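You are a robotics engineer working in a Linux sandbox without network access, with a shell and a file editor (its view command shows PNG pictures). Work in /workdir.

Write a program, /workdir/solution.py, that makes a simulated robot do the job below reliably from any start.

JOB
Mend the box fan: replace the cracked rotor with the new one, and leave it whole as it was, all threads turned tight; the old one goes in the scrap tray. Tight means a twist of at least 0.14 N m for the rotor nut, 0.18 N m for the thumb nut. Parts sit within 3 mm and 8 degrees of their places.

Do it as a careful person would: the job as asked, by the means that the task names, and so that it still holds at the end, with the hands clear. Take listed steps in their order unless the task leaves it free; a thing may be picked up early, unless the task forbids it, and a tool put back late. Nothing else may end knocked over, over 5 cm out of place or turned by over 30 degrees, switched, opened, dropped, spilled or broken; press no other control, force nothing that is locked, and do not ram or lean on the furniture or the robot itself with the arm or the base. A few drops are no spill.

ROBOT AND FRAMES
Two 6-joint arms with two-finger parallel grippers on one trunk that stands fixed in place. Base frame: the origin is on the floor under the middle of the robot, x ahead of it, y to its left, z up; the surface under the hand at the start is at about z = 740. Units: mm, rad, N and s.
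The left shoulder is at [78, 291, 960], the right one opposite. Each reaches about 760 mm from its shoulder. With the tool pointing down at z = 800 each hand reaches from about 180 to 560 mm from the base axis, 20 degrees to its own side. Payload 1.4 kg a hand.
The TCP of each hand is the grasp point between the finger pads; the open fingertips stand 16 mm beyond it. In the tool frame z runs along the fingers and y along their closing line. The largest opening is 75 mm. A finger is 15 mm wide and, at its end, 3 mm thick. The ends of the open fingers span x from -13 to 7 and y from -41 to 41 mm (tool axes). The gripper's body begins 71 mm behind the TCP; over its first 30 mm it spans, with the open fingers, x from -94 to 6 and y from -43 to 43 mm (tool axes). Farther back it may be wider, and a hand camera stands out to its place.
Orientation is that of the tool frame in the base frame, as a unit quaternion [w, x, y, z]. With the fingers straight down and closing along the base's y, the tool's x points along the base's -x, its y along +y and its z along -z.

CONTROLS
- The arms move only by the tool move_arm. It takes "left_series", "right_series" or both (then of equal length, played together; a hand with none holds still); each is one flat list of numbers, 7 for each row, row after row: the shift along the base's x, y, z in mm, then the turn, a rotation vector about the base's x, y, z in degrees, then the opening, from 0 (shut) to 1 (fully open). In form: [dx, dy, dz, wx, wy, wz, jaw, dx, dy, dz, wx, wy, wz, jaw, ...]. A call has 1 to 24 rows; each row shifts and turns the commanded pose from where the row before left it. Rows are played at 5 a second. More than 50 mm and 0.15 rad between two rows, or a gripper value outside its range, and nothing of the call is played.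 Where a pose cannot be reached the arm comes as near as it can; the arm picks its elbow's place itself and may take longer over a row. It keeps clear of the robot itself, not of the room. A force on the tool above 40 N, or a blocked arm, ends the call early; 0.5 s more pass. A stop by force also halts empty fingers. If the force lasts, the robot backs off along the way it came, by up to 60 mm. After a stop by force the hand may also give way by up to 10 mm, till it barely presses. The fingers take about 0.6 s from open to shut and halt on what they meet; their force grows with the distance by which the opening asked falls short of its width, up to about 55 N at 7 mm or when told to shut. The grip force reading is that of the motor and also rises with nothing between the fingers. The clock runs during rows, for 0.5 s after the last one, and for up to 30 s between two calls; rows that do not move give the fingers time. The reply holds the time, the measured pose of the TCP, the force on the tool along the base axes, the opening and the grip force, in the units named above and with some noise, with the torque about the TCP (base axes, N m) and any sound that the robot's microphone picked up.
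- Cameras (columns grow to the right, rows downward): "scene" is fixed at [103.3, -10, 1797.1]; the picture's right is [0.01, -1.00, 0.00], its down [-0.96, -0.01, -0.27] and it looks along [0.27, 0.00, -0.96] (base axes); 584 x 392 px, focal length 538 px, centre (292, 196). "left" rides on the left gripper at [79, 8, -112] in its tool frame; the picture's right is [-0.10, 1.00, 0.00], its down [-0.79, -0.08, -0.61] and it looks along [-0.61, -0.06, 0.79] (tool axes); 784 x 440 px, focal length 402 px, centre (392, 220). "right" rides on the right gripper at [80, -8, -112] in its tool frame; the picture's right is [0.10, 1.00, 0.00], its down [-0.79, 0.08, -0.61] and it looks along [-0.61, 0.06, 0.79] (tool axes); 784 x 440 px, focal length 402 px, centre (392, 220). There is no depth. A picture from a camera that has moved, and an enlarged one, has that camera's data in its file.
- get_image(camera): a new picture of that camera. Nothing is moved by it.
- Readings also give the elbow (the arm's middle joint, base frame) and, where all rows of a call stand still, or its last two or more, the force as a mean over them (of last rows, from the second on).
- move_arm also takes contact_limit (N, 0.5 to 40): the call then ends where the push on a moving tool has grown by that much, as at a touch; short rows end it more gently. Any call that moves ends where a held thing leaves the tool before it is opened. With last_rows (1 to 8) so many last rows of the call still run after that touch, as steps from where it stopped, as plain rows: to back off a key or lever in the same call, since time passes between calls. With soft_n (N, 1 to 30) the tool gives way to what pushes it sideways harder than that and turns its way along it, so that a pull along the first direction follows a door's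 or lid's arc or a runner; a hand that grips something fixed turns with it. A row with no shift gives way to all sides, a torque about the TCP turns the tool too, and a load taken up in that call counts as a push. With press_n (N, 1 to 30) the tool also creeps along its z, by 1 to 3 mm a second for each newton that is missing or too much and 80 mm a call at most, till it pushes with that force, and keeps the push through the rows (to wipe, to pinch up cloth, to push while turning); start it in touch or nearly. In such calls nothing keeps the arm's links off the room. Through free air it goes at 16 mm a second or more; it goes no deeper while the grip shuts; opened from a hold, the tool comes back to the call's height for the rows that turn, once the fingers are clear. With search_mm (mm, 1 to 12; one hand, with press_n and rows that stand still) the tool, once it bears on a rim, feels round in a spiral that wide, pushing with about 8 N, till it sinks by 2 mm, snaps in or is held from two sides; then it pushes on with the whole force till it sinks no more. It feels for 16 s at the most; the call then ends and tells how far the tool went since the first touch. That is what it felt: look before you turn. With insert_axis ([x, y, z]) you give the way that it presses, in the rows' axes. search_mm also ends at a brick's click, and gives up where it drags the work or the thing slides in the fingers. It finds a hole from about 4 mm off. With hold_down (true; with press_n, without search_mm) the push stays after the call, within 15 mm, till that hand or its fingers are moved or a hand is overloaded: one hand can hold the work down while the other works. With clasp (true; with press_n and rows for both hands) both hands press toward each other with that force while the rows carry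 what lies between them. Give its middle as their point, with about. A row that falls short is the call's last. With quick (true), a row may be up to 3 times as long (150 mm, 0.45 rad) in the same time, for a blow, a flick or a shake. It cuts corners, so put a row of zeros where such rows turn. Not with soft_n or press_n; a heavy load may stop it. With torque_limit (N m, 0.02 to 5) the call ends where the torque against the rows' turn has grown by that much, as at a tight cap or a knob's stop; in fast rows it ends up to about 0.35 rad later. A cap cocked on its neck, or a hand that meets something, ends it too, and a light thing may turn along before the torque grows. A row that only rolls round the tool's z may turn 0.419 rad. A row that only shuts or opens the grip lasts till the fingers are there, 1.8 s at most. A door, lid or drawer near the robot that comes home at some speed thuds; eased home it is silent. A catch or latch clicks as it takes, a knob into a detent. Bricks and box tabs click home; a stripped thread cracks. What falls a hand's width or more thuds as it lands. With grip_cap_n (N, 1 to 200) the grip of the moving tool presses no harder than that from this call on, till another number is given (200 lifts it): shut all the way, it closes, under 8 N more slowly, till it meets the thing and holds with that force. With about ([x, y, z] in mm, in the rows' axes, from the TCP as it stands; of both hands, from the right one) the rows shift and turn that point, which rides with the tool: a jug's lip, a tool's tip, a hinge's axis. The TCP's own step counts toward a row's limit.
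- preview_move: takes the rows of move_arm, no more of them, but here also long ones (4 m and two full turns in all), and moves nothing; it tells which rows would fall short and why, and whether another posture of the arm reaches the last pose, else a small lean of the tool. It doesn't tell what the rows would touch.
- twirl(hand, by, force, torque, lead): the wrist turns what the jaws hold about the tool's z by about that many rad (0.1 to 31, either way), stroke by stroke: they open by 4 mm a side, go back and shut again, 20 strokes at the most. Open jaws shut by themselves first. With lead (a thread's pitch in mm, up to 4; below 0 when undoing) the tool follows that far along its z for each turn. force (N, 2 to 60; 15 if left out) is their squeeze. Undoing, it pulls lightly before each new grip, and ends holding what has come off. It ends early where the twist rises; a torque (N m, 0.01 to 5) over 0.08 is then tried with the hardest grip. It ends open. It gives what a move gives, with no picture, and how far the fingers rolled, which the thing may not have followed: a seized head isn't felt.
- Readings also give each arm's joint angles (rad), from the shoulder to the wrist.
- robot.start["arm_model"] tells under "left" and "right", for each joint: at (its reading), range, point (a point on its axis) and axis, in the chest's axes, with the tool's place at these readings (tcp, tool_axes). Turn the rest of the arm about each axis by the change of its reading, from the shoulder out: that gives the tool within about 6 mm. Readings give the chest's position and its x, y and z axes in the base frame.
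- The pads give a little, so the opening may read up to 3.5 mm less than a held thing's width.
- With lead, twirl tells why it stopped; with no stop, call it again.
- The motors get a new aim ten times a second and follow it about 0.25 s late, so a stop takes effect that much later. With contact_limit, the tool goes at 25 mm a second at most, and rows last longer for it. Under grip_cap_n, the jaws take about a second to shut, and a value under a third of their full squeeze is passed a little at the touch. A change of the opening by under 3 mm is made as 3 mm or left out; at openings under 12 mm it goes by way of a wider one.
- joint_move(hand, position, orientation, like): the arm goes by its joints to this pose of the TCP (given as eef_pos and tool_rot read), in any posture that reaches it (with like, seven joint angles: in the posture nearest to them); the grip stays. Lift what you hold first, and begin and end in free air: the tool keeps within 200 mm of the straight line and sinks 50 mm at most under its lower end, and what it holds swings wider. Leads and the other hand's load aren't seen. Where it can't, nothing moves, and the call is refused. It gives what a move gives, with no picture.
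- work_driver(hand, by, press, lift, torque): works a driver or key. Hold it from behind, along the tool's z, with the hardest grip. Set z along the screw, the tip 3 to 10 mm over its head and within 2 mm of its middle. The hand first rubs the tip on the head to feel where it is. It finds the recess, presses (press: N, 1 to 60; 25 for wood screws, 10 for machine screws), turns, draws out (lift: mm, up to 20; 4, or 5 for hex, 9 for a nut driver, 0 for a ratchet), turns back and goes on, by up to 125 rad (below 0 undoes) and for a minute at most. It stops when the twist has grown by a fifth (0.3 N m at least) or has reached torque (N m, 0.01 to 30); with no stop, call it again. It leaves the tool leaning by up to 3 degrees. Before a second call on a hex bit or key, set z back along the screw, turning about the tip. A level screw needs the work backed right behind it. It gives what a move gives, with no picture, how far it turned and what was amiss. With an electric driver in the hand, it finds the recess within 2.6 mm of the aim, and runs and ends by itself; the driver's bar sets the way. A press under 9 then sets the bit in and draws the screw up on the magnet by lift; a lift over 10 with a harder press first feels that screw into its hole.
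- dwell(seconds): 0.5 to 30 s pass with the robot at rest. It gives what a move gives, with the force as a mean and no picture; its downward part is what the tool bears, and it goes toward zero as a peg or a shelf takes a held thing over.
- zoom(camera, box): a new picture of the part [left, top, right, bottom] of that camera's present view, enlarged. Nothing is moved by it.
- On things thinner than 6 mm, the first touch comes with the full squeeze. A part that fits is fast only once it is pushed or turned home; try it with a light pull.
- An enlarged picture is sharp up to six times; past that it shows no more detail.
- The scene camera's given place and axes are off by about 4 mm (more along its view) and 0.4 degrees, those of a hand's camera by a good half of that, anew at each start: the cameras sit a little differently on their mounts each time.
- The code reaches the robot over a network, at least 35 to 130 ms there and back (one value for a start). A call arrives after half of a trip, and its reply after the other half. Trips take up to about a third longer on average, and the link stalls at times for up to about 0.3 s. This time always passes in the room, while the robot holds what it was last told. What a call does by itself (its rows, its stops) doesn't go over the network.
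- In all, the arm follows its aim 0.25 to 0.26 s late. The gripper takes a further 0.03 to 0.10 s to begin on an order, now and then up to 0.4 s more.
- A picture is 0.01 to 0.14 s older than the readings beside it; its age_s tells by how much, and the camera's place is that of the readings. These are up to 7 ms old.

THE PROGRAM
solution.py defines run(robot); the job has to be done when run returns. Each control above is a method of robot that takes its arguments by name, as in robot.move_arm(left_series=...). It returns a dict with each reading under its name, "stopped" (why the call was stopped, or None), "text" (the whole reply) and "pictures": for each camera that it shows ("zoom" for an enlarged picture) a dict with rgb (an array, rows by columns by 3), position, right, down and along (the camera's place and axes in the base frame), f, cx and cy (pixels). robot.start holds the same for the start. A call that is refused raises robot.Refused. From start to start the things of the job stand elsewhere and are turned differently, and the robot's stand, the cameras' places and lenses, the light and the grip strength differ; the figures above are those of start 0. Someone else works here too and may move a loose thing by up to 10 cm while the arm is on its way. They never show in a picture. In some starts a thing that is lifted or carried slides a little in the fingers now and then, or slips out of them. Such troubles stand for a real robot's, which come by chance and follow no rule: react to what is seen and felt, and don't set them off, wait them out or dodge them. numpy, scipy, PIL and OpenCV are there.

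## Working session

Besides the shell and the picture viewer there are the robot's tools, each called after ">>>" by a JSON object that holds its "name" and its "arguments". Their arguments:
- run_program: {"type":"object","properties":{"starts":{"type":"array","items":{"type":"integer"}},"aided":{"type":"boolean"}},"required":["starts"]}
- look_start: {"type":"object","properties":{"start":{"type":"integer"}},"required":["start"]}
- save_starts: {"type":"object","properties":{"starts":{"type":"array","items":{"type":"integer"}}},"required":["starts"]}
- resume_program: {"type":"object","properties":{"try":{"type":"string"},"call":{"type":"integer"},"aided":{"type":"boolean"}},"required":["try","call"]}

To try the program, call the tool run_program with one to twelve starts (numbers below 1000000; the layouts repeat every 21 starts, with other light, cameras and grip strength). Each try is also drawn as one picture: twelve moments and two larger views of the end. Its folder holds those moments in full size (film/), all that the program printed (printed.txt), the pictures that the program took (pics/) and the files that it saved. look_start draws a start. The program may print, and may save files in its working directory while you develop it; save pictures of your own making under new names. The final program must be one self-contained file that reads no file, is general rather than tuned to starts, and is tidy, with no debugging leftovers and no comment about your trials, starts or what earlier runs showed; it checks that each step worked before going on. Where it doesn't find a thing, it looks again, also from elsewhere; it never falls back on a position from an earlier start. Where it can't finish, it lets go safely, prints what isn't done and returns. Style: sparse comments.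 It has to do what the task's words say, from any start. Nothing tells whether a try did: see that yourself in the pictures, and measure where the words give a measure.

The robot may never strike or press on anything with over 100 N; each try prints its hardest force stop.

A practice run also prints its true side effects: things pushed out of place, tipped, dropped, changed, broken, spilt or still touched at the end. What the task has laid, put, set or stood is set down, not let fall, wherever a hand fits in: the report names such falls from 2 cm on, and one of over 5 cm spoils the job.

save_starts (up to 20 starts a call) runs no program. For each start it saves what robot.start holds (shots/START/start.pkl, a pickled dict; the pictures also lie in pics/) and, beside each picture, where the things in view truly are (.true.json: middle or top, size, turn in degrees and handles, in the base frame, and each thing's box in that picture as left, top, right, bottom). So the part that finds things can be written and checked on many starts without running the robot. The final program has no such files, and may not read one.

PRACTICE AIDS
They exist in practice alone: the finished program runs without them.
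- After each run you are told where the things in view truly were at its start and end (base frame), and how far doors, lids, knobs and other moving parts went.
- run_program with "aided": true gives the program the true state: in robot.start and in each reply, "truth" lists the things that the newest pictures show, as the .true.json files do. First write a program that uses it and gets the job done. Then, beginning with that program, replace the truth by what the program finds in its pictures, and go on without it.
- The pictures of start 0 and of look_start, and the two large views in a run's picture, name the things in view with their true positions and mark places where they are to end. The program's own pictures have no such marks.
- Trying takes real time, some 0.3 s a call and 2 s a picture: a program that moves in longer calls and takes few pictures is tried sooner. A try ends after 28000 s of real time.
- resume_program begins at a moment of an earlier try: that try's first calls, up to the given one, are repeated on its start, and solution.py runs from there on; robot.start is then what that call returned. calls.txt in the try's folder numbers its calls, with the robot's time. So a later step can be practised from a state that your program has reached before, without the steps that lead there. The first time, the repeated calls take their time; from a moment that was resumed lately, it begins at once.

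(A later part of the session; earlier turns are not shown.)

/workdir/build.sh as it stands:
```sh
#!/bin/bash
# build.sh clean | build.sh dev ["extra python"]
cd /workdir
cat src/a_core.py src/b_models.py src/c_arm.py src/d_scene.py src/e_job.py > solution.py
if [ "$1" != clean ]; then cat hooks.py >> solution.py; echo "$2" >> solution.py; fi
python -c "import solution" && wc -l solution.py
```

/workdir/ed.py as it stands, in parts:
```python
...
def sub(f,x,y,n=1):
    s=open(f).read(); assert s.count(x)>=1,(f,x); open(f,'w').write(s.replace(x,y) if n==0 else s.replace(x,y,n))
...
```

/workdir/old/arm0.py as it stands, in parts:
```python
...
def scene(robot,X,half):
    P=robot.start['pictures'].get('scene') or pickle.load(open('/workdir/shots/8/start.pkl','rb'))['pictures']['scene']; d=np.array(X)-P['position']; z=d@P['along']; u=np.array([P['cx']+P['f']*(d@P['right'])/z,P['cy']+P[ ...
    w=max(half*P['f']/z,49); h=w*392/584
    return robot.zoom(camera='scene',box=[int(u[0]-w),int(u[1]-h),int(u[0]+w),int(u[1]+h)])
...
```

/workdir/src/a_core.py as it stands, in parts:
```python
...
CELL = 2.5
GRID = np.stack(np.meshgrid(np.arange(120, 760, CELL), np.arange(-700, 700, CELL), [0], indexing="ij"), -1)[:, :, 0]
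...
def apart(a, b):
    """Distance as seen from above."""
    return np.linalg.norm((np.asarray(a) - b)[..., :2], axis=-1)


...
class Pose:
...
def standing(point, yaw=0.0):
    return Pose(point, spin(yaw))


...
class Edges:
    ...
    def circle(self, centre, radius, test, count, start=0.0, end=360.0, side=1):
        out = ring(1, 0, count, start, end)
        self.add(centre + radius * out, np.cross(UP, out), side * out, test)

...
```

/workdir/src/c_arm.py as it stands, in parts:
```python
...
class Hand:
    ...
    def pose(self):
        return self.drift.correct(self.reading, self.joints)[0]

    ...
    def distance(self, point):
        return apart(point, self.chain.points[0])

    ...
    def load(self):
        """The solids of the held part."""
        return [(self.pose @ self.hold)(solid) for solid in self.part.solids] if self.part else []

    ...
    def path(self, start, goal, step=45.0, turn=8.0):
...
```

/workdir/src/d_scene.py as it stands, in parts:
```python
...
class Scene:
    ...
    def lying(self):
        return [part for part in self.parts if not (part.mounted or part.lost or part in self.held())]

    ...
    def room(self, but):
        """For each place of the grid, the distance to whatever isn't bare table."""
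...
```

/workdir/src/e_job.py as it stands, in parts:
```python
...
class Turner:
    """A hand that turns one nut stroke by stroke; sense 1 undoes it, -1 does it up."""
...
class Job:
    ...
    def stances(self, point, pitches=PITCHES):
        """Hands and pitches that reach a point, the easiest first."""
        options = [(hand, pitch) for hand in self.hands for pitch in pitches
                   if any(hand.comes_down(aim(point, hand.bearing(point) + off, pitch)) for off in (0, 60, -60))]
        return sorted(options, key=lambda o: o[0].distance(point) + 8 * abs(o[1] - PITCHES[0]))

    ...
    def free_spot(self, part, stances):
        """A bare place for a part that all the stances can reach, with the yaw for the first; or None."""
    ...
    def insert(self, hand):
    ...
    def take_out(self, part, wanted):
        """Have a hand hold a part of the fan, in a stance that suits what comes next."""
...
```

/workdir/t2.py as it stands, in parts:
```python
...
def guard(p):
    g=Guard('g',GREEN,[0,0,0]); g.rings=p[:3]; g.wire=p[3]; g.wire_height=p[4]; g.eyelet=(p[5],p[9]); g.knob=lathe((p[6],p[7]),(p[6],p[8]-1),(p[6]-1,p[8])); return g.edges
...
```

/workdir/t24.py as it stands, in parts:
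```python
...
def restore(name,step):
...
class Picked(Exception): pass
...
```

```bash
cd /workdir && cat t24.py && cat hooks.py && cat ed.py && cat tr.sh && ls runs | tail -30
```

```text
"""Monte Carlo: a parked part is moved by up to 10 cm; is there a way to pick it?"""
from dev import *
import collections
def restore(name,step):
    for f in glob.glob('runs/%s/state_*.pkl'%name):
        st=pickle.load(open(f,'rb'))
        if st['step']==step: break
    else: return None
    class R: start=st['start']; Refused=KeyError
    J=Job(R); objs=[J.scene,*J.scene.parts,*J.hands,*[h.drift for h in J.hands]]
    def dec(x):
        if isinstance(x,tuple) and x and isinstance(x[0],str): return Pose(x[1],x[2]) if x[0]=='@pose' else J.scene.parts[x[1]]
        return x
    for o,d in zip(objs,pickle.loads(st['state'])): o.__dict__.update({k:dec(v) for k,v in d.items()})
    return J
class Picked(Exception): pass
def free(S,part):
    pts=part.pose(np.vstack(part.solids)); l=np.abs(S.fan.inverse()(pts))
    if ((l[:,0]<PLATE[0]+1)&(l[:,1]<PLATE[1]+1)).any() or np.abs(S.fan.inverse()(part.pose.t))[:2].max()<90: return False
    for e in S.lying():
        if e is S.tray:
            if (np.abs(e.pose.inverse()(pts)[:,:2]).max(1)<e.half+1).any(): return False
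        elif e is not part and e is not S.old_rotor and (apart(pts,e.pose.t)<e.radius+1).any(): return False
    return pts[:,0].min()>215
if __name__=='__main__':
  rng=np.random.default_rng(int(sys.argv[1])); res=collections.defaultdict(list)
  for name in sys.argv[2:]:
    J=restore(name,8)
    if not J: continue
    S=J.scene
    def pick(part,hand,pitch,yaw): raise Picked(hand.side,pitch,yaw,S.clearance(aim(part.handle,yaw,pitch),part))
    J.pick=pick; S.search=lambda p:None
    for part in S.parts[:6]+[S.new_rotor]:
        home=part.pose
        for k in range(6):
            while True:
                place=home.t+spin(rng.uniform(0,360))[:,0]*rng.uniform(40,100)
                rests=part.rests(place); part.pose=rests[0] if k%2==0 or not part.travel else rests[rng.integers(2,len(rests))]
                if free(S,part) and (k==0 and not part.travel or S.room(part)[np.unravel_index(apart(GRID,part.pose(UP*part.height/2)).argmin(),GRID.shape[:2])]<part.radius+14 or rng.random()<0.003): break
            part.toppled=part.pose.tilt>30
            stances=J.stances(S.fan(part.seat)+UP*part.grip)
            try: J.take_out(part,lambda *s: s in stances)
            except Picked as e: res[part.name,part.toppled].append(e.args[3]); 
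            except Trouble as e:
                res[part.name,part.toppled].append(None); print(name,part.name,part.toppled,'at',part.pose.t,'fan',S.fan.inverse()(part.pose.t),'d',[round(h.distance(part.pose.t)) for h in J.hands],'room %.0f'%S.room(part)[np.unravel_index(apart(GRID,part.pose.t).argmin(),GRID.shape[:2])],flush=True)
        part.pose,part.toppled=home,False
  for k,v in res.items(): print(k,len(v),'none',sum(x is None for x in v),'neg',np.round([x for x in v if x is not None and x<1],1))


# ================================================================ dev hooks
import pickle, time, traceback, os
np.set_printoptions(precision=1, suppress=True, linewidth=200)
RESUME = None
STOP_AFTER = None
class _D: calls = 0; truth = []; t = 0; log = []; job = None; fits = []; step = -1; t0 = time.time(); last = None; states = {}
def _say(*a):
    with open('trace.txt', 'a') as f: print('%4d %6.1f' % (_D.calls, _D.t), *a, file=f)
class _Proxy:
    def __init__(s, r): s.r = r; s.start = r.start; s.Refused = r.Refused
    def __getattr__(s, name):
        f = getattr(s.r, name)
        def call(**kw):
            r = f(**kw); _D.calls += 1; _D.t = r.get('t', _D.t); _D.last = r
            if 'truth' in r and name == 'get_image': _D.truth = r['truth']
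            if name == 'move_arm':
                side = 'left' if 'left_series' in kw else 'right'
                ex = [l for l in r['text'].split('\n') if l and not l.startswith(('left_', 'right_', 't:', 'chest')) and 'joints allow' not in l]
                rows = np.reshape(kw[side + '_series'], (-1, 7))
                _say('   mv', side[0], len(rows), rows[:, :6].sum(0), 'jaw %.0f' % (rows[-1, 6] * 75), {k: v for k, v in kw.items() if 'series' not in k} or '', 'F', np.array(r[side + '_wrist_force']), 'Tz', r[side + '_wrist_torque'][2], 'gap', r[side + '_opening'], r[side + '_grasp_force'], ex or '')
            return r
        return call
def _true(part, near):
    case = [t for t in _D.truth if t['name'] == 'box fan case']
    if case: _D.case = case[0]
    if not hasattr(_D, 'case'): return None
    c = np.array(_D.case['centre']) * [1, 1, 0]
    name = 'thumb nut' if 'thumb' in part.name else {'guard': 'wire guard'}.get(part.name, part.name)
    T = [t for t in _D.truth if t['name'] == name and 'centre' in t]
    if not T: return None
    t = min(T, key=lambda t: np.linalg.norm(np.array(t['centre']) - c - [0, 0, TABLE] - near))
    return np.array(t['centre']) - c - [0, 0, TABLE], t['yaw'], t['tilt']
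def _cmp(part):
    fan = _D.job.scene.fan; p = fan.inverse() @ part.pose; mid = p(UP * part.height / 2); t = _true(part, mid)
    return '%s at %s yaw %.1f tilt %.1f' % (part.name, p.t, p.yaw, p.tilt) + (' | est-true %s yaw %s tilt %s' % (mid - t[0], t[1], t[2]) if t else '')
def _pp(p): return None if p is None else (p.t, p.R)
_Fit0 = Fit.__init__
def _fit(s, view, model, *a, **k):
    _Fit0(s, view, model, *a, **k); _D.fits.append(s)
Fit.__init__ = _fit
def _fs(): r = ' '.join('%d/%d' % (f.good, f.visible) for f in _D.fits[-3:]); _D.fits = []; return r
_look0 = Scene.look
def _look(s, hand):
    before = hand.pose; _D.fits = []
    v = _look0(s, hand); st = before.step_to(hand.pose, before.t)
    _say('look', hand.side[0], 'at', s.fan.inverse()(hand.pose.t), 'yaw %.0f' % tool_yaw(hand.pose), v.shows_fan, _fs(), 'innov', st[:3], np.degrees(st[3:]))
    _D.log.append(dict(call=_D.calls, side=hand.side, camera=_pp(v.camera), pose=_pp(hand.pose), before=_pp(before), reading=_pp(hand.reading), joints=hand.joints, mount=_pp(hand.mount), gap=hand.gap, gain=v.gain, truth=_D.truth, fan=_pp(s.fan), shows=v.shows_fan, step=_D.step,
                       part=None if not hand.part else s.parts.index(hand.part), hold=_pp(hand.hold), parts=[(_pp(p.pose), p.mounted, p.lost, p.rise) for p in s.parts]))
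    return v
Scene.look = _look
_loc0 = Scene.locate
def _loc(s, view, part):
    r = _loc0(s, view, part); _say('  locate', bool(r), _fs(), _cmp(part) if part.pose is not None else part.name); _D.log and _D.log[-1].setdefault('locate', (s.parts.index(part), _pp(part.pose), bool(r))); return r
Scene.locate = _loc
_ins0 = Scene.inspect
def _ins(s, view, hand):
    r = _ins0(s, view, hand); h = standing([0, 0, 0], tool_yaw(hand.pose)).inverse() @ Pose(R=hand.pose.R) @ hand.hold
    _say('  inspect', r, _fs(), 'hold', h(UP * hand.part.grip), np.degrees(h.R[:2, 2]), _cmp(hand.part)); _D.log[-1]['inspect'] = (s.parts.index(hand.part), _pp(hand.part.pose), r); return r
Scene.inspect = _ins
_g0 = Scene.gauge
def _g(s, view, nut):
    r = _g0(s, view, nut); t = _true(nut, nut.seat)
    _say('  gauge', r if r is None else round(r, 2), 'count %.2f' % nut.rise, _fs(), 'true', t); _D.log[-1]['gauge'] = (s.parts.index(nut), nut.rise, r); return r
Scene.gauge = _g
def _wrap(cls, name):
    f = getattr(cls, name)
    def g(s, *a, **k):
        _say('>>', name, *[getattr(x, 'name', None) or getattr(x, 'side', None) or (np.round(x, 1) if isinstance(x, (float, int, np.ndarray)) else '') for x in a])
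        try: return f(s, *a, **k)
        except Trouble as e:
            if not hasattr(e, 'said'): e.said = 1; _say('!! TROUBLE', e); print('  [call %d, t %.0f, step %d]' % (_D.calls, _D.t, _D.step), end=' ')
            raise
    g.__name__ = name; setattr(cls, name, g)
for _n in [n for n in ('pick', 'draw_off', 'set_down', 'park', 'insert', 'loosen', 'tighten', 'scrap', 'recover', 'take_off', 'put_on', 'prepare', 'right', 'finish') if hasattr(Job, n)]: _wrap(Job, _n)
_wrap(Scene, 'search')
_lg0 = Hand.let_go
def _lg(s):
    p = s.part; _lg0(s); _say('  let go', p.name, _D.job.scene.fan.inverse()(p.pose.t))
Hand.let_go = _lg
def _enc(x):
    S = _D.job.scene
    if isinstance(x, Pose): return ('@pose', x.t, x.R)
    if isinstance(x, Part): return ('@part', S.parts.index(x))
    return x
def _dec(x):
    if isinstance(x, tuple) and x and isinstance(x[0], str) and x[0] == '@pose': return Pose(x[1], x[2])
    if isinstance(x, tuple) and x and isinstance(x[0], str) and x[0] == '@part': return _D.job.scene.parts[x[1]]
    return x
def _objs():
    J = _D.job
    return [J.scene, *J.scene.parts, *J.hands, *[h.drift for h in J.hands]]
def _state():
    ok = (int, float, bool, np.ndarray, np.floating, np.bool_, Pose, type(None))
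    return pickle.dumps([{k: _enc(v) for k, v in o.__dict__.items() if isinstance(v, ok) or k == 'part'} for o in _objs()])
def _dump():
    pickle.dump(_D.log, open('log.pkl', 'wb'))
_att0 = Job.attempt
def _att(s, action, part):
    _D.step += 1
    if RESUME and _D.step < _D.first and action.__name__ != 'withdraw': return True
    if STOP_AFTER is not None and _D.step > STOP_AFTER and action.__name__ != 'withdraw': return False
    _say('==== step', _D.step, action.__name__, part and part.name, 'real %.0f' % (time.time() - _D.t0))
    _dump()
    def act(p):
        pickle.dump(dict(step=_D.step, state=_state(), case=getattr(_D, 'case', None), start=_D.start), open('state_%d.pkl' % _D.calls, 'wb'))
        return action(p)
    return _att0(s, act, part)
Job.attempt = _att
_job0 = Job.__init__
def _job(s, robot):
    _D.job = s
    if RESUME:
        st = pickle.load(open('/workdir/runs/%s/state_%d.pkl' % RESUME, 'rb')); now = robot.start; robot.start = _D.start = st['start']
        _job0(s, robot)
        for o, d in zip(_objs(), pickle.loads(st['state'])): o.__dict__.update({k: _dec(v) for k, v in d.items()})
        _D.first, _D.calls = st['step'], RESUME[1]
        if st['case']: _D.case = st['case']
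    else:
        _D.start = dict(robot.start); _D.start['pictures'] = {c: {k: v for k, v in p.items() if k != 'rgb'} for c, p in robot.start['pictures'].items()}; _job0(s, robot)
Job.__init__ = _job
_run0 = run
def run(robot):
    try: _run0(_Proxy(robot))
    except Exception: _say(traceback.format_exc()); print(traceback.format_exc()[-600:])
    finally: _dump(); print('calls', _D.calls, 't', _D.t, 'real %.0f' % (time.time() - _D.t0))
_ex0 = Scene.examine
def _ex(s, nut, place):
    _say('>> examine', s.fan.inverse()(place)); r = _ex0(s, nut, place); _D.fits = []; _say('  examine', r, _cmp(nut), 'head %.0f' % heading(nut.pose.R[:, 2])); return r
Scene.examine = _ex
_fol0 = Scene.follow
def _fol(s, view, part):
    r = _fol0(s, view, part); _say('  follow', bool(r), _fs(), _cmp(part)); _D.log[-1].setdefault('locate', (s.parts.index(part), _pp(part.pose), bool(r))); return r
Scene.follow = _fol

INJECT = {}
def _drop(hand, why):
    _say('## INJECT drop', why, hand.part.name, _D.job.scene.fan.inverse()(hand.pose.t)); print('inject', why, hand.part.name, 'call', _D.calls)
    g = hand.asked_gap; hand.play([hand.part.width + 6] * 3); hand.play([g, g])
def _due(where):
    T = [t for t in _D.start.get('truth', []) if t['name'] == 'new rotor' and 'centre' in t]
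    L = INJECT.get(int(T[0]['centre'][0]), []) if T else []
    if (_D.step, where) in L: L.remove((_D.step, where)); return True
def _inj(name):
    f = getattr(Job, name)
    def g(s, hand, *a, **k):
        if hand.part and name != 'set_down':
            if _due('lifted'): _drop(hand, 'lifted'); s.check_hold(hand, None)
            if _due('risen'): hand.rise(); _drop(hand, 'risen'); s.check_hold(hand, None)
            if _due('halfway'):
                hand.rise(); to = s.scene.tray.pose.t if name == 'watch_tray' else s.scene.seat(hand.part)
                hand.go(hand.pose + 0.5 * at_height(to - hand.pose.t, 0)); _drop(hand, 'halfway'); s.check_hold(hand, None)
            if _due('over'):
                seat = s.scene.seat(hand.part); yaw = facing(hand, seat + UP * hand.part.grip, hand.pitch, s.scene.fan)
                p = s.carrying(hand, seat, yaw); hand.travel(Pose(at_height(p.t, CARRY_HEIGHT), p.R)); _drop(hand, 'over'); s.check_hold(hand, None)
        if name == 'set_down' and _due('spot'): _drop(hand, 'spot'); s.check_hold(hand, None)
        return f(s, hand, *a, **k)
    g.__name__ = name; setattr(Job, name, g)
for _n in ('park', 'insert', 'watch_tray', 'set_down'): _inj(_n)
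_rs0 = Scene.reseated
def _rs(s, part):
    r = _rs0(s, part); _say('  reseated', r, _fs(), _cmp(part)); return r
Scene.reseated = _rs
c='src/c_arm.py'; d='src/d_scene.py'; e='src/e_job.py'; b='src/b_models.py'; a='src/a_core.py'; h='hooks.py'
def sub(f,x,y,n=1):
    s=open(f).read(); assert s.count(x)>=1,(f,x); open(f,'w').write(s.replace(x,y) if n==0 else s.replace(x,y,n))
def between(f,x,z,y):
    s=open(f).read(); i=s.index(x); j=s.index(z,i+1); open(f,'w').write(s[:i]+y+s[j:])
#!/bin/bash
# tr.sh run a b [grep -v pattern]
awk -v a=$2 -v b=$3 '$1>=a&&$1<=b' /workdir/runs/$1/trace.txt | grep -vE "${4:-NOTHING}" | sed -e "s/'quick': True/q/" -e "s/'contact_limit'/cl/" -e 's/ Tz [-0-9.]*//' -e 's/ (\(left\|right\) hand)//' -e 's/  */ /g' | cut -c1-${W:-170}
030_start33
030_start54
030_start55
030_start9
031_start12
032_start12
033_start105
033_start106
033_start107
033_start109
033_start110
033_start111
033_start112
033_start116
033_start117
033_start120
033_start121
033_start122
034_start126
034_start127
034_start128
034_start130
034_start131
034_start132
034_start133
034_start137
034_start138
034_start141
034_start142
034_start143
```

```bash
cd /workdir && grep -n -i "trouble\|step" runs/034_start127/trace.txt | head -50; ls runs/034_start127 | head -50
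```

```text
1:   0    0.0 ==== step 0 prepare None real 0
48:  36   39.5 ==== step 1 take_off first thumb nut real 50
101:  88  152.7 !! TROUBLE the first thumb nut slipped out of the fingers
152: 134  207.4 ==== step 2 take_off second thumb nut real 294
214: 193  324.3 ==== step 3 take_off third thumb nut real 417
274: 250  442.6 ==== step 4 take_off fourth thumb nut real 542
345: 318  578.0 ==== step 5 take_off guard real 698
419: 367  645.4 !! TROUBLE there is no room for the guard
476: 396  682.7 !! TROUBLE there is no room for the guard
533: 425  721.6 !! TROUBLE there is no room for the guard
590: 454  760.8 !! TROUBLE there is no room for the guard
612: 470  782.3 ==== step 6 take_off rotor nut real 993
672: 527  908.8 ==== step 7 scrap cracked rotor real 1146
716: 564  954.2 ==== step 8 put_on new rotor real 1196
726: 571  963.1 !! TROUBLE the new rotor is not where it was
777: 615 1010.7 ==== step 9 put_on rotor nut real 1257
803: 637 1033.8 !! TROUBLE the rotor nut slipped out of the fingers
899: 730 1187.4 ==== step 10 put_on guard real 1453
924: 751 1214.7 !! TROUBLE the guard slipped out of the fingers
972: 795 1267.0 !! TROUBLE the guard is nowhere to be seen
1020: 839 1318.5 !! TROUBLE the guard is nowhere to be seen
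1068: 883 1368.8 !! TROUBLE the guard is nowhere to be seen
1116: 927 1416.6 !! TROUBLE the guard is nowhere to be seen
1163: 970 1463.9 !! TROUBLE the guard is nowhere to be seen
1164: 970 1463.9 ==== step 11 withdraw None real 1718
calls.txt
film
film.png
log.pkl
pics
printed.txt
solution.py
state_0.pkl
state_134.pkl
state_193.pkl
state_250.pkl
state_318.pkl
state_36.pkl
state_370.pkl
state_399.pkl
state_428.pkl
state_457.pkl
state_470.pkl
state_527.pkl
state_564.pkl
state_576.pkl
state_615.pkl
state_641.pkl
state_730.pkl
state_755.pkl
state_799.pkl
state_843.pkl
state_887.pkl
state_92.pkl
state_930.pkl
state_970.pkl
trace.txt
```

```bash
cd /workdir && cat > t27.py <<'EOF'
from t24 import *
import cv2
def rest2(name,call):
    st=pickle.load(open('runs/%s/state_%d.pkl'%(name,call),'rb'))
    class R: start=st['start']; Refused=KeyError
    J=Job(R); objs=[J.scene,*J.scene.parts,*J.hands,*[h.drift for h in J.hands]]
    def dec(x):
        if isinstance(x,tuple) and x and isinstance(x[0],str): return Pose(x[1],x[2]) if x[0]=='@pose' else J.scene.parts[x[1]]
        return x
    for o,d in zip(objs,pickle.loads(st['state'])): o.__dict__.update({k:dec(v) for k,v in d.items()})
    return J
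def chart(J,part):
    S=J.scene; room=S.room(part)
    img=np.zeros(room.shape+(3,),np.uint8); img[S.bare]=(90,90,90); img[room>0]=(140,140,140); img[room>part.radius]=(0,160,0); img[room>part.radius+part.margin]=(0,255,0)
    for p in S.lying():
        i,j=np.unravel_index(apart(GRID,p.pose.t).argmin(),GRID.shape[:2]); cv2.circle(img,(j,i),int(p.radius/CELL),(0,0,255),1)
    return img[::-1,::-1]
if __name__=='__main__':
    ims=[]
    for name,call in (('034_start127',318),('034_start127',457)):
        J=rest2(name,call); ims.append(chart(J,J.scene.guard))
        print([(p.name,np.round(p.pose.t)) for p in J.scene.lying()],J.scene.fan.t)
    J=restore('033_start106',5); ims.append(chart(J,J.scene.guard))
    cv2.imwrite('view/a.png',cv2.resize(np.vstack(ims),None,fx=1.4,fy=1.4,interpolation=cv2.INTER_NEAREST))
EOF
./build.sh dev && python t27.py; ./tr.sh 034_start127 318 400 "  mv" | head -40
```

```text
1887 solution.py
[('first thumb nut', array([488., 256., 741.])), ('second thumb nut', array([399., 257., 741.])), ('third thumb nut', array([329., -32., 742.])), ('fourth thumb nut', array([332.,  68., 741.])), ('new rotor', array([429., 437., 743.])), ('scrap tray', array([ 498., -200.,  741.]))] [452.37 102.34 740.  ]
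[('first thumb nut', array([488., 256., 741.])), ('second thumb nut', array([399., 257., 741.])), ('third thumb nut', array([329., -32., 742.])), ('fourth thumb nut', array([332.,  68., 741.])), ('new rotor', array([433., 437., 743.])), ('scrap tray', array([ 499., -203.,  740.]))] [452.37 102.34 740.  ]
 318 578.0 let go fourth thumb nut [-118.9 -39.6 0.9]
 318 578.0 ==== step 5 take_off guard real 698
 318 578.0 >> take_off guard
 318 578.0 >> pick guard right 30 42.3
 323 590.1 look r at [ -0. -5.2 117.8] yaw 42 True 130/156 130/156 125/156 innov [-1.6 -1.9 -7. ] [-0.4 0.6 -0.2]
 326 593.1 look r at [-0.4 -1.9 95.4] yaw 42 True 130/165 130/165 135/165 innov [ 0.5 -0.8 -0.4] [-0.3 0. -0.5]
 331 598.7 look r at [ 1.6 2.1 72.8] yaw 42 True 129/177 129/177 128/177 innov [-0.2 0.3 0. ] [-0.1 -0.1 -0.2]
 334 603.3 >> draw_off right
 337 605.5 look r at [-1.3 -0.8 75.6] yaw 42 True 113/132 46/127 104/130 innov [ 0.4 -0.7 -1.1] [-0.1 0.1 -0. ]
 340 608.8 look r at [-2.1 -0.9 89.6] yaw 42 True 90/114 90/114 90/114 innov [-0.4 0.2 -0.4] [-0. 0.1 0. ]
 340 608.8 inspect True 170/354 141/378 230/352 hold [ 0.4 -0. 0.4] [ 0.8 -0.1] guard at [-2. -0.8 77.1] yaw -0.0 tilt 0.8 | est-true [0.1 0.3 1.1] yaw -89.0 tilt 1
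 340 608.8 >> park right
 345 617.9 look l at [-111.5 11.4 205.7] yaw -15 True 192/197 innov [ 0.3 -1.7 0.7] [-0.1 -0.1 -0. ]
 345 617.9 follow False 19/19 15/18 new rotor at [-38.5 333.5 2.7] yaw -24.3 tilt 0.2 | est-true [ 1.5 -1.5 2.7] yaw -68.0 tilt 0
 345 617.9 locate False 11/119 19/19 2/34 new rotor at [-38.5 333.5 2.7] yaw -24.3 tilt 0.2 | est-true [ 1.5 -1.5 2.7] yaw -68.0 tilt 0
 345 617.9 follow True 58/85 58/85 scrap tray at [ 57.6 -301.9 -0.7] yaw -0.5 tilt 0.6 | est-true [-2.3 -2.1 -0.2] yaw -90.0 tilt 0
 345 617.9 locate True scrap tray at [ 57.6 -301.9 -0.7] yaw -0.5 tilt 0.6 | est-true [-2.3 -2.1 -0.2] yaw -90.0 tilt 0
 348 621.6 look l at [-133.7 220.7 200.3] yaw 0 True 199/208 innov [ 0.7 -1.2 1.3] [-0.3 -0.3 0.3]
 348 621.6 follow True 180/210 181/210 new rotor at [-36.2 334.7 3.9] yaw -24.9 tilt 0.2 | est-true [ 3.8 -0.4 3.9] yaw -68.0 tilt 0
 348 621.6 locate True new rotor at [-36.2 334.7 3.9] yaw -24.9 tilt 0.2 | est-true [ 3.8 -0.4 3.9] yaw -68.0 tilt 0
 348 621.6 follow False 18/18 18/18 scrap tray at [ 57.6 -301.9 -0.7] yaw -0.5 tilt 0.6 | est-true [-2.3 -2.1 -0.2] yaw -90.0 tilt 0
 348 621.6 locate False 6/37 0/29 scrap tray at [ 57.6 -301.9 -0.7] yaw -0.5 tilt 0.6 | est-true [-2.3 -2.1 -0.2] yaw -90.0 tilt 0
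 351 624.7 look l at [-64.3 255.1 199.5] yaw 15 True 100/103 innov [-0.4 -2.1 0.1] [-0.1 -0. -0.2]
 351 624.7 follow True 228/254 227/254 new rotor at [-35.5 333.9 3.3] yaw -25.0 tilt 0.1 | est-true [ 4.5 -1.1 3.3] yaw -68.0 tilt 0
 351 624.7 locate True new rotor at [-35.5 333.9 3.3] yaw -25.0 tilt 0.1 | est-true [ 4.5 -1.1 3.3] yaw -68.0 tilt 0
 351 624.7 follow False 0/0 0/0 scrap tray at [ 57.6 -301.9 -0.7] yaw -0.5 tilt 0.6 | est-true [-2.3 -2.1 -0.2] yaw -90.0 tilt 0
 351 624.7 locate False 0/12 0/8 scrap tray at [ 57.6 -301.9 -0.7] yaw -0.5 tilt 0.6 | est-true [-2.3 -2.1 -0.2] yaw -90.0 tilt 0
 354 627.6 look l at [-59.5 142.9 219.6] yaw -35 True 219/230 innov [-0. -0.5 -0.6] [-0.1 0. -0.4]
 354 627.6 follow False 0/0 0/0 new rotor at [-35.5 333.9 3.3] yaw -25.0 tilt 0.1 | est-true [ 4.5 -1.1 3.3] yaw -68.0 tilt 0
 354 627.6 locate False 3/50 3/52 0/61 new rotor at [-35.5 333.9 3.3] yaw -25.0 tilt 0.1 | est-true [ 4.5 -1.1 3.3] yaw -68.0 tilt 0
 354 627.6 follow False 56/81 59/85 scrap tray at [ 57.6 -301.9 -0.7] yaw -0.5 tilt 0.6 | est-true [-2.3 -2.1 -0.2] yaw -90.0 tilt 0
 354 627.6 locate False 2/81 50/83 3/82 scrap tray at [ 57.6 -301.9 -0.7] yaw -0.5 tilt 0.6 | est-true [-2.3 -2.1 -0.2] yaw -90.0 tilt 0
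 358 633.9 look r at [-102.7 -225.5 200. ] yaw 15 True 147/161 innov [ 0.8 0.6 -0.1] [-0.1 -0. 0. ]
 358 633.9 follow False 25/31 24/29 new rotor at [-35.5 333.9 3.3] yaw -25.0 tilt 0.1 | est-true [ 4.5 -1.1 3.3] yaw -68.0 tilt 0
 358 633.9 locate False 7/76 32/258 30/256 new rotor at [-35.5 333.9 3.3] yaw -25.0 tilt 0.1 | est-true [ 4.5 -1.1 3.3] yaw -68.0 tilt 0
 358 633.9 follow True 70/107 70/107 scrap tray at [ 58.2 -301.6 -1.7] yaw -0.5 tilt 0.2 | est-true [-1.7 -1.6 -1.2] yaw -90.0 tilt 0
 358 633.9 locate True scrap tray at [ 58.2 -301.6 -1.7] yaw -0.5 tilt 0.2 | est-true [-1.7 -1.6 -1.2] yaw -90.0 tilt 0
 361 637.7 look r at [-101.7 -439.4 199.2] yaw 0 True 69/71 innov [ 2.5 -0.7 1.1] [ 0. -0.3 0. ]
 361 637.7 follow False 0/0 0/0 new rotor at [-35.5 333.9 3.3] yaw -25.0 tilt 0.1 | est-true [ 4.5 -1.1 3.3] yaw -68.0 tilt 0
 361 637.7 locate False 4/243 2/31 1/25 new rotor at [-35.5 333.9 3.3] yaw -25.0 tilt 0.1 | est-true [ 4.5 -1.1 3.3] yaw -68.0 tilt 0
```

View /workdir/view/a.png

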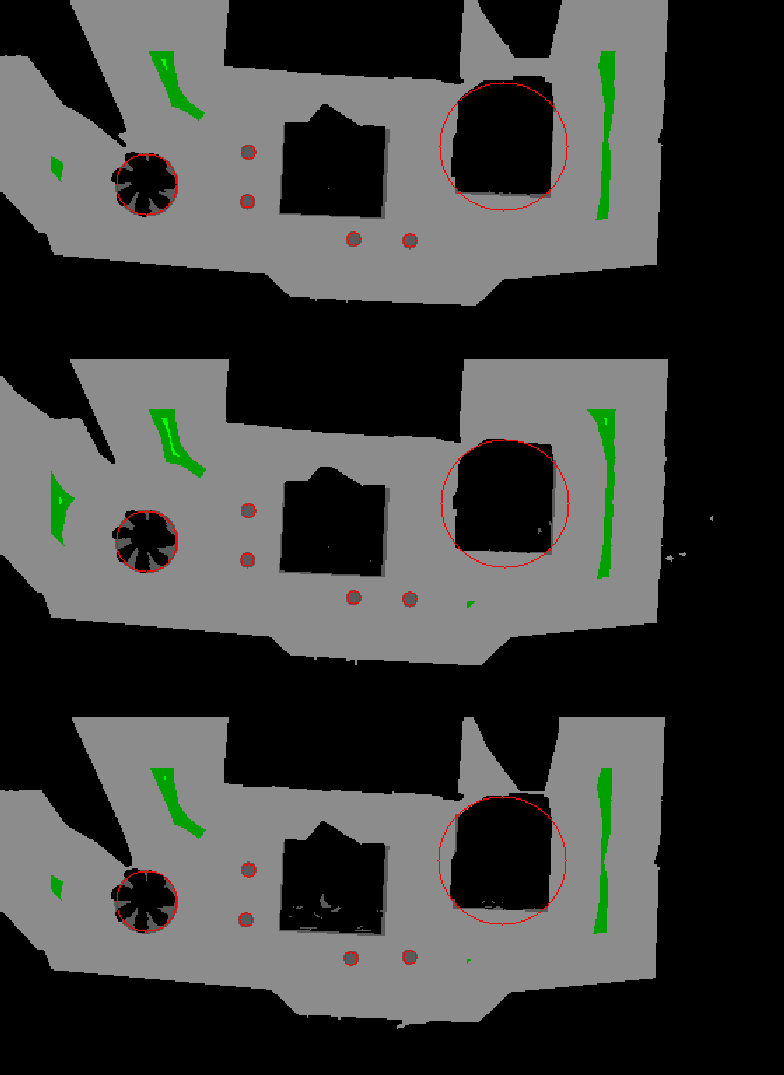

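```bash
cd /workdir && for r in runs/033_* runs/034_* runs/030_*; do echo -n "$r "; grep "let go guard" $r/trace.txt | head -1 | tr '\n' ' '; grep ">> pick guard" $r/trace.txt | awk '{printf "%s %s %s; ", $6,$7,$8}'; echo; done; ls runs/034_start127/pics | head -5; ls shots/1/pics
```

```text
runs/033_start105  293  509.5   let go guard [157.4 372.6  -2.1] left 15 -47.0; left 15 8.8; 
runs/033_start106  304  558.8   let go guard [174.4 309.9  -2.4] left 30 -47.6; left 25 10.4; 
runs/033_start107  314  564.9   let go guard [ 19.2 358.6  -2.7] left 25 -47.2; left 25 -4.9; 
runs/033_start109  310  535.9   let go guard [-50.5 361.   -0.4] left 15 -45.0; left 15 4.1; 
runs/033_start110  297  519.6   let go guard [ 17.  407.6  -2.4] left 15 -42.2; left 15 12.8; 
runs/033_start111  297  531.6   let go guard [  7.1 442.9  -1. ] left 15 -49.4; left 15 16.0; 
runs/033_start112  318  596.5   let go guard [ 16.4 298.6  -0.2] left 15 -47.9; left 15 0.8; 
runs/033_start116  312  551.9   let go guard [-39.7 297.1   1.1] left 15 -43.7; left 15 1.4; 
runs/033_start117  291  518.8   let go guard [ 54.4 383.    1.5] left 15 -40.0; left 15 30.9; 
runs/033_start120  317  582.6   let go guard [-54.  337.3  -0.5] left 20 -45.2; left 20 -0.0; 
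runs/033_start121  294  546.3   let go guard [ 31.6 435.9  -4.7] left 15 -46.0; left 15 15.7; 
runs/033_start122  286  508.4   let go guard [  7.9 306.6   1.3] left 15 -40.7; left 15 21.1; 
runs/034_start126  342  594.9   let go guard [157.3 372.2  -1.9] left 15 -47.1; left 15 8.6; 
runs/034_start127  470  782.3   let go guard [ 200.5 -479.4   -4.2] right 30 42.3; right 30 -8.2; 
runs/034_start128 
runs/034_start130  351  580.8   let go guard [-45.9 364.7  -0.2] left 15 -44.8; left 15 2.8; left 15 2.7; 
runs/034_start131  334  567.9   let go guard [ 11.1 406.4  -2.2] left 15 -42.3; left 15 -42.9; left 15 13.1; 
runs/034_start132  296  526.4   let go guard [ 11.4 435.9  -1.6] left 15 -49.1; left 15 15.7; left 15 15.8; 
runs/034_start133  325  564.8   let go guard [ 16.4 298.5  -0.5] left 15 -47.8; left 15 0.8; 
runs/034_start137  311  532.3   let go guard [-40.1 296.8   2.3] left 15 -43.7; 
runs/034_start138  293  508.5   let go guard [ 63.8 409.6   1.7] left 15 -39.8; 
runs/034_start141 
runs/034_start142  333  608.9   let go guard [ 33.3 434.2  -0.4] left 15 -45.9; left 15 15.5; left 15 15.2; 
runs/034_start143  295  541.1   let go guard [  0.2 303.2   1.3] left 15 -40.7; 
runs/030_start12  290  505.8   let go guard [ 56.2 389.9   1. ] left 15 -39.9; left 15 31.5; 
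runs/030_start14  301  549.9   let go guard [ -0.6 344.2  -1.6] left 15 -45.8; left 15 17.5; 
runs/030_start18  326  562.4   let go guard [ 34.4 338.6  -0.9] left 25 -44.5; left 25 -8.1; 
runs/030_start19  297  529.4   let go guard [ 32.2 425.4  -1.1] left 15 -46.3; left 15 29.3; 
runs/030_start20  315  539.8   let go guard [-34.5 355.9  -1.7] left 15 -43.3; left 15 10.4; 
runs/030_start24  290  541.7   let go guard [ -2.3 381.2  -1. ] left 15 -46.8; left 15 14.2; 
runs/030_start29  290  511.9   let go guard [ 55.6 400.9  -1.7] left 15 -42.9; left 15 1.2; 
runs/030_start31  294  552.0   let go guard [ 29.9 352.9  -1.4] left 15 -46.7; left 15 10.7; 
runs/030_start33  292  541.6   let go guard [ 62.1 409.8   1.4] left 15 -40.0; left 15 34.0; 
runs/030_start54  289  511.1   let go guard [ 60.2 407.4   1.2] left 15 -39.9; 
runs/030_start55  301  556.0   let go guard [ 13.1 404.1  -1.7] left 15 -48.7; left 15 9.6; 
runs/030_start9  293  555.5   let go guard [ 47.5 406.   -1.8] left 15 -44.1; left 15 12.1; 
000_left.json
000_left.png
000_right.json
000_right.png
000_scene.json
000_left.json
000_left.png
000_left.true.json
000_right.json
000_right.png
000_right.true.json
000_scene.json
000_scene.png
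000_scene.true.json
```

```bash
cd /workdir && python -c "
import cv2,glob
a=cv2.imread(glob.glob('shots/1/pics/*scene.png')[0]); b=cv2.imread(glob.glob('shots/0/pics/*scene.png')[0])
import numpy as np
cv2.imwrite('view/a.png',cv2.resize(np.vstack([a,b]),None,fx=1.5,fy=1.5))"
```

```text
(no output)
```

View /workdir/view/a.png

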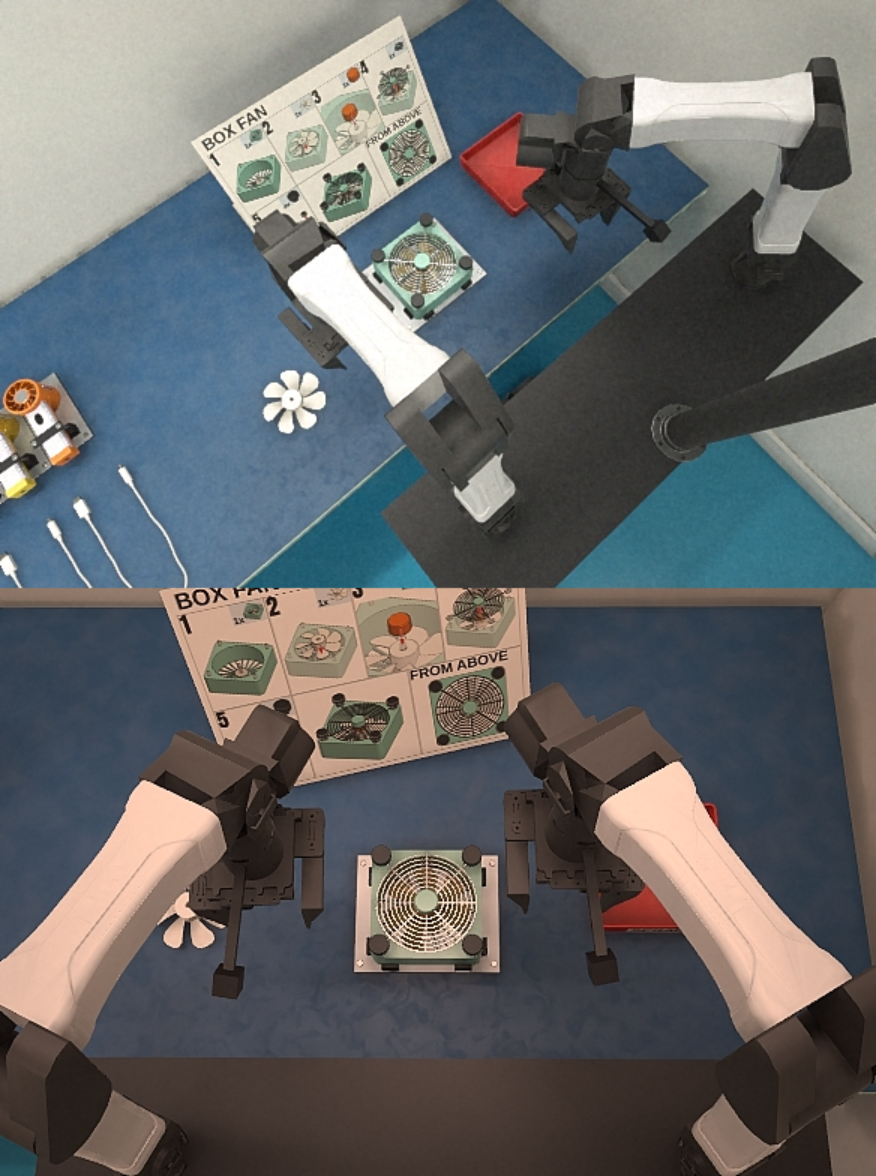

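```bash
cd /workdir && cat > t28.py <<'EOF'
"""Offline: where do the parts get parked?"""
from t27 import *
def plan(name):
    J=restore(name,1); S=J.scene; out=[]
    def pick(part,hand,pitch,yaw): raise Picked(hand,pitch,yaw)
    J.pick=pick
    def loosen(nut):
        t=Turner(S,nut,1); return t.hand,t.pitch
    J.loosen=loosen
    for part in (*S.thumb_nuts,S.guard,S.rotor_nut):
        try: J.take_out(part,lambda hand,pitch: J.free_spot(part,[(hand,pitch)]))
        except Picked as e: hand,pitch,yaw=e.args
        part.mounted=False; hand.part=part
        place=J.free_spot(part,[(hand,pitch)]); hand.part=None
        if not place: out.append('%s NONE'%part.name); part.lost=True; continue
        part.pose=standing(place[0]); out.append('%s%d(%3.0f,%4.0f)d%.0f'%(hand.side[0],pitch,*place[0][:2],hand.distance(place[0])))
    print('%-13s L%-2d'%(name,int(name.split('start')[1])%21),' '.join(out),flush=True)
    return chart(J,S.guard)
if __name__=='__main__':
    from multiprocessing import Pool
    names={}
    for r in sorted(glob.glob('runs/0[23]*')):
        n=os.path.basename(r)
        if len(glob.glob(r+'/state_*'))>3 and os.path.exists(r+'/state_0.pkl'): names[int(n.split('start')[1])%21]=n
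    ims=Pool(8).map(plan,[names[k] for k in sorted(names)]+['033_start106'])
    while len(ims)%3: ims.append(ims[0]*0)
    cv2.imwrite('view/a.png',cv2.resize(np.vstack([np.hstack(ims[i:i+3]) for i in range(0,len(ims),3)]),None,fx=0.75,fy=0.75))
EOF
nproc; time python t28.py | sort -t L -k2 -n
```

```text
2
033_start106  L1  l15(488, 255)d430 l15(415, 258)d358 l15(330, -32)d428 l20(330,  72)d353 l30(642, 402)d591 l15(330, 130)d319
033_start107  L2  r25(485,-250)d428 r15(330, -35)d378 r15(395,-245)d339 r15(330,-222)d281 l25(488, 262)d429 r15(330, -95)d339
030_start24   L3  l15(388, 162)d355 l15(330, 152)d308 r15(345,-142)d326 r15(442,-145)d413 l15(412, 390)d364 l15(348, 222)d298
034_start130  L4  l20(400, 108)d391 l15(330,  82)d347 r15(400,-200)d354 r15(478,-200)d429 l15(410, 318)d350 r15(330, -48)d370
034_start131  L5  l15(452, 248)d396 l15(320, 102)d326 r15(360,-185)d321 r15(452,-180)d411 l15(405, 378)d354 r15(335,-252)d279
034_start132  L6  l15(390, 108)d382 l15(388, 275)d328 r15(330,-195)d290 r15(390,-188)d348 l15(392, 392)d345 r15(445,-178)d404
034_start133  L7  l20(468, 160)d431 l15(330,  68)d356 r15(392,-142)d368 r20(462,-145)d431 l15(485, 305)d425 l15(330,  10)d396
030_start29   L8  r15(400,-248)d344 r15(310,  40)d422 r15(330,-248)d275 r15(452,-228)d399 l15(402, 308)d343 r15(428,  45)d504
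030_start9    L9  l15(338, 258)d281 l15(310, 105)d317 r15(330,-185)d294 r15(402,-182)d362 l15(405, 372)d352 r15(455,-162)d418
030_start31   L10 l15(330, 150)d309 l15(330, 250)d275 r15(330,-145)d312 r15(395,-140)d372 l15(395, 360)d340 l15(355, 502)d358
034_start137  L11 l15(468, 165)d429 l15(395, 162)d362 r15(330, -65)d358 r15(458,-138)d429 l15(415, 308)d355 l15(330,  12)d394
034_start138  L12 l15(412, 252)d356 l15(318, 242)d264 l15(330, -45)d438 l15(382, -25)d458 l15(395, 522)d402 l15(450, 295)d390
030_start55   L13 l15(390, 232)d337 l15(330, 220)d282 r15(330,-200)d288 r15(390,-190)d348 l15(390, 355)d334 r15(435,-225)d382
030_start14   L14 l15(445, 220)d393 l15(438, 292)d378 l15(330, -85)d470 r15(432, -88)d429 l15(410, 410)d367 l15(485, 260)d427
034_start141  L15 l25(415, 115)d400 l15(330,  28)d384 r15(385,-190)d343 r15(475,-192)d429 l20(408, 302)d347 r15(330, -38)d377
034_start142  L16 l15(418,  92)d413 l15(332, 280)d273 r15(330,-195)d290 r15(395,-190)d353 l15(395, 390)d347 r15(450,-178)d409
034_start143  L17 l15(382, 270)d324 l15(330, 248)d275 l15(330, -38)d432 l15(398, -32)d474 l15(392, 420)d353 l15(330, 302)d270
030_start18   L18 r20(485,-252)d428 r15(330, -42)d373 r15(398,-252)d341 r15(330,-230)d279 l25(485, 238)d430 r15(330,-100)d336
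030_start19   L19 l15(392, 368)d339 l15(330, 360)d277 l15(330, -90)d474 l15(385, -75)d496 l15(398, 485)d385 l15(440, 195)d394
030_start20   L20 l15(372, 158)d343 l15(330,  32)d380 r15(330, -52)d366 r25(455,-142)d425 l15(415, 362)d360 l15(330,  95)d339multiprocessing.pool.RemoteTraceback: 
"""
Traceback (most recent call last):
  File "/workdir/t28.py", line 11, in plan
    try: J.take_out(part,lambda hand,pitch: J.free_spot(part,[(hand,pitch)]))
         ~~~~~~~~~~^^^^^^^^^^^^^^^^^^^^^^^^^^^^^^^^^^^^^^^^^^^^^^^^^^^^^^^^^^
  File "/workdir/src/e_job.py", line 339, in take_out
    self.scene.search(part)
    ~~~~~~~~~~~~~~~~~^^^^^^
  File "/workdir/src/d_scene.py", line 233, in search
    for view in self.glances(last):
                ~~~~~~~~~~~~^^^^^^
  File "/workdir/src/d_scene.py", line 206, in glances
    self.alone(hand)
    ~~~~~~~~~~^^^^^^
  File "/workdir/src/d_scene.py", line 36, in alone
    other_hand.rest()
    ~~~~~~~~~~~~~~~^^
  File "/workdir/src/c_arm.py", line 299, in rest
    self.travel(aim([330, 335 * self.mirror, TABLE + 270], 0, 15))
    ~~~~~~~~~~~^^^^^^^^^^^^^^^^^^^^^^^^^^^^^^^^^^^^^^^^^^^^^^^^^^^
  File "/workdir/src/c_arm.py", line 264, in travel
    self.play(steps, quick=not self.part)
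    ~~~~~~~~~^^^^^^^^^^^^^^^^^^^^^^^^^^^^
  File "/workdir/src/c_arm.py", line 222, in play
    reply = self.robot.move_arm(**options)
            ^^^^^^^^^^^^^^^^^^^
AttributeError: type object 'R' has no attribute 'move_arm'
"""

The above exception was the direct cause of the following exception:

Traceback (most recent call last):
  File "/workdir/t28.py", line 25, in <module>
    ims=Pool(8).map(plan,[names[k] for k in sorted(names)]+['033_start106'])
AttributeError: type object 'R' has no attribute 'move_arm'

real	1m23.799s
user	2m36.985s
sys	0m5.921s
```

```bash
cd /workdir && python - <<'EOF'
from ed import *
sub('t24.py',"for f in glob.glob('runs/%s/state_*.pkl'%name):","for f in sorted(glob.glob('runs/%s/state_*.pkl'%name),key=lambda f:int(f.split('_')[-1][:-4])):")
EOF
python - <<'EOF'
import sys; sys.path.insert(0,'/workdir')
import os; os.chdir('/workdir')
from t27 import *
ims=[]
for n in ('033_start106','034_start127','033_start105'):
    J=restore(n,1); ims.append(chart(J,J.scene.guard)); print([(h.side,p) for h,p in J.stances(J.scene.guard.handle)])
cv2.imwrite('view/a.png',cv2.resize(np.vstack(ims),None,fx=1.4,fy=1.4,interpolation=cv2.INTER_NEAREST))
EOF
```

```text
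[('left', 15), ('left', 20), ('left', 25), ('left', 30), ('right', 25), ('right', 30)]
[('left', 15), ('left', 20), ('left', 25), ('left', 30), ('right', 25), ('right', 30)]
[('left', 15), ('right', 15), ('left', 20), ('right', 20), ('left', 25), ('right', 25), ('left', 30), ('right', 30)]
```

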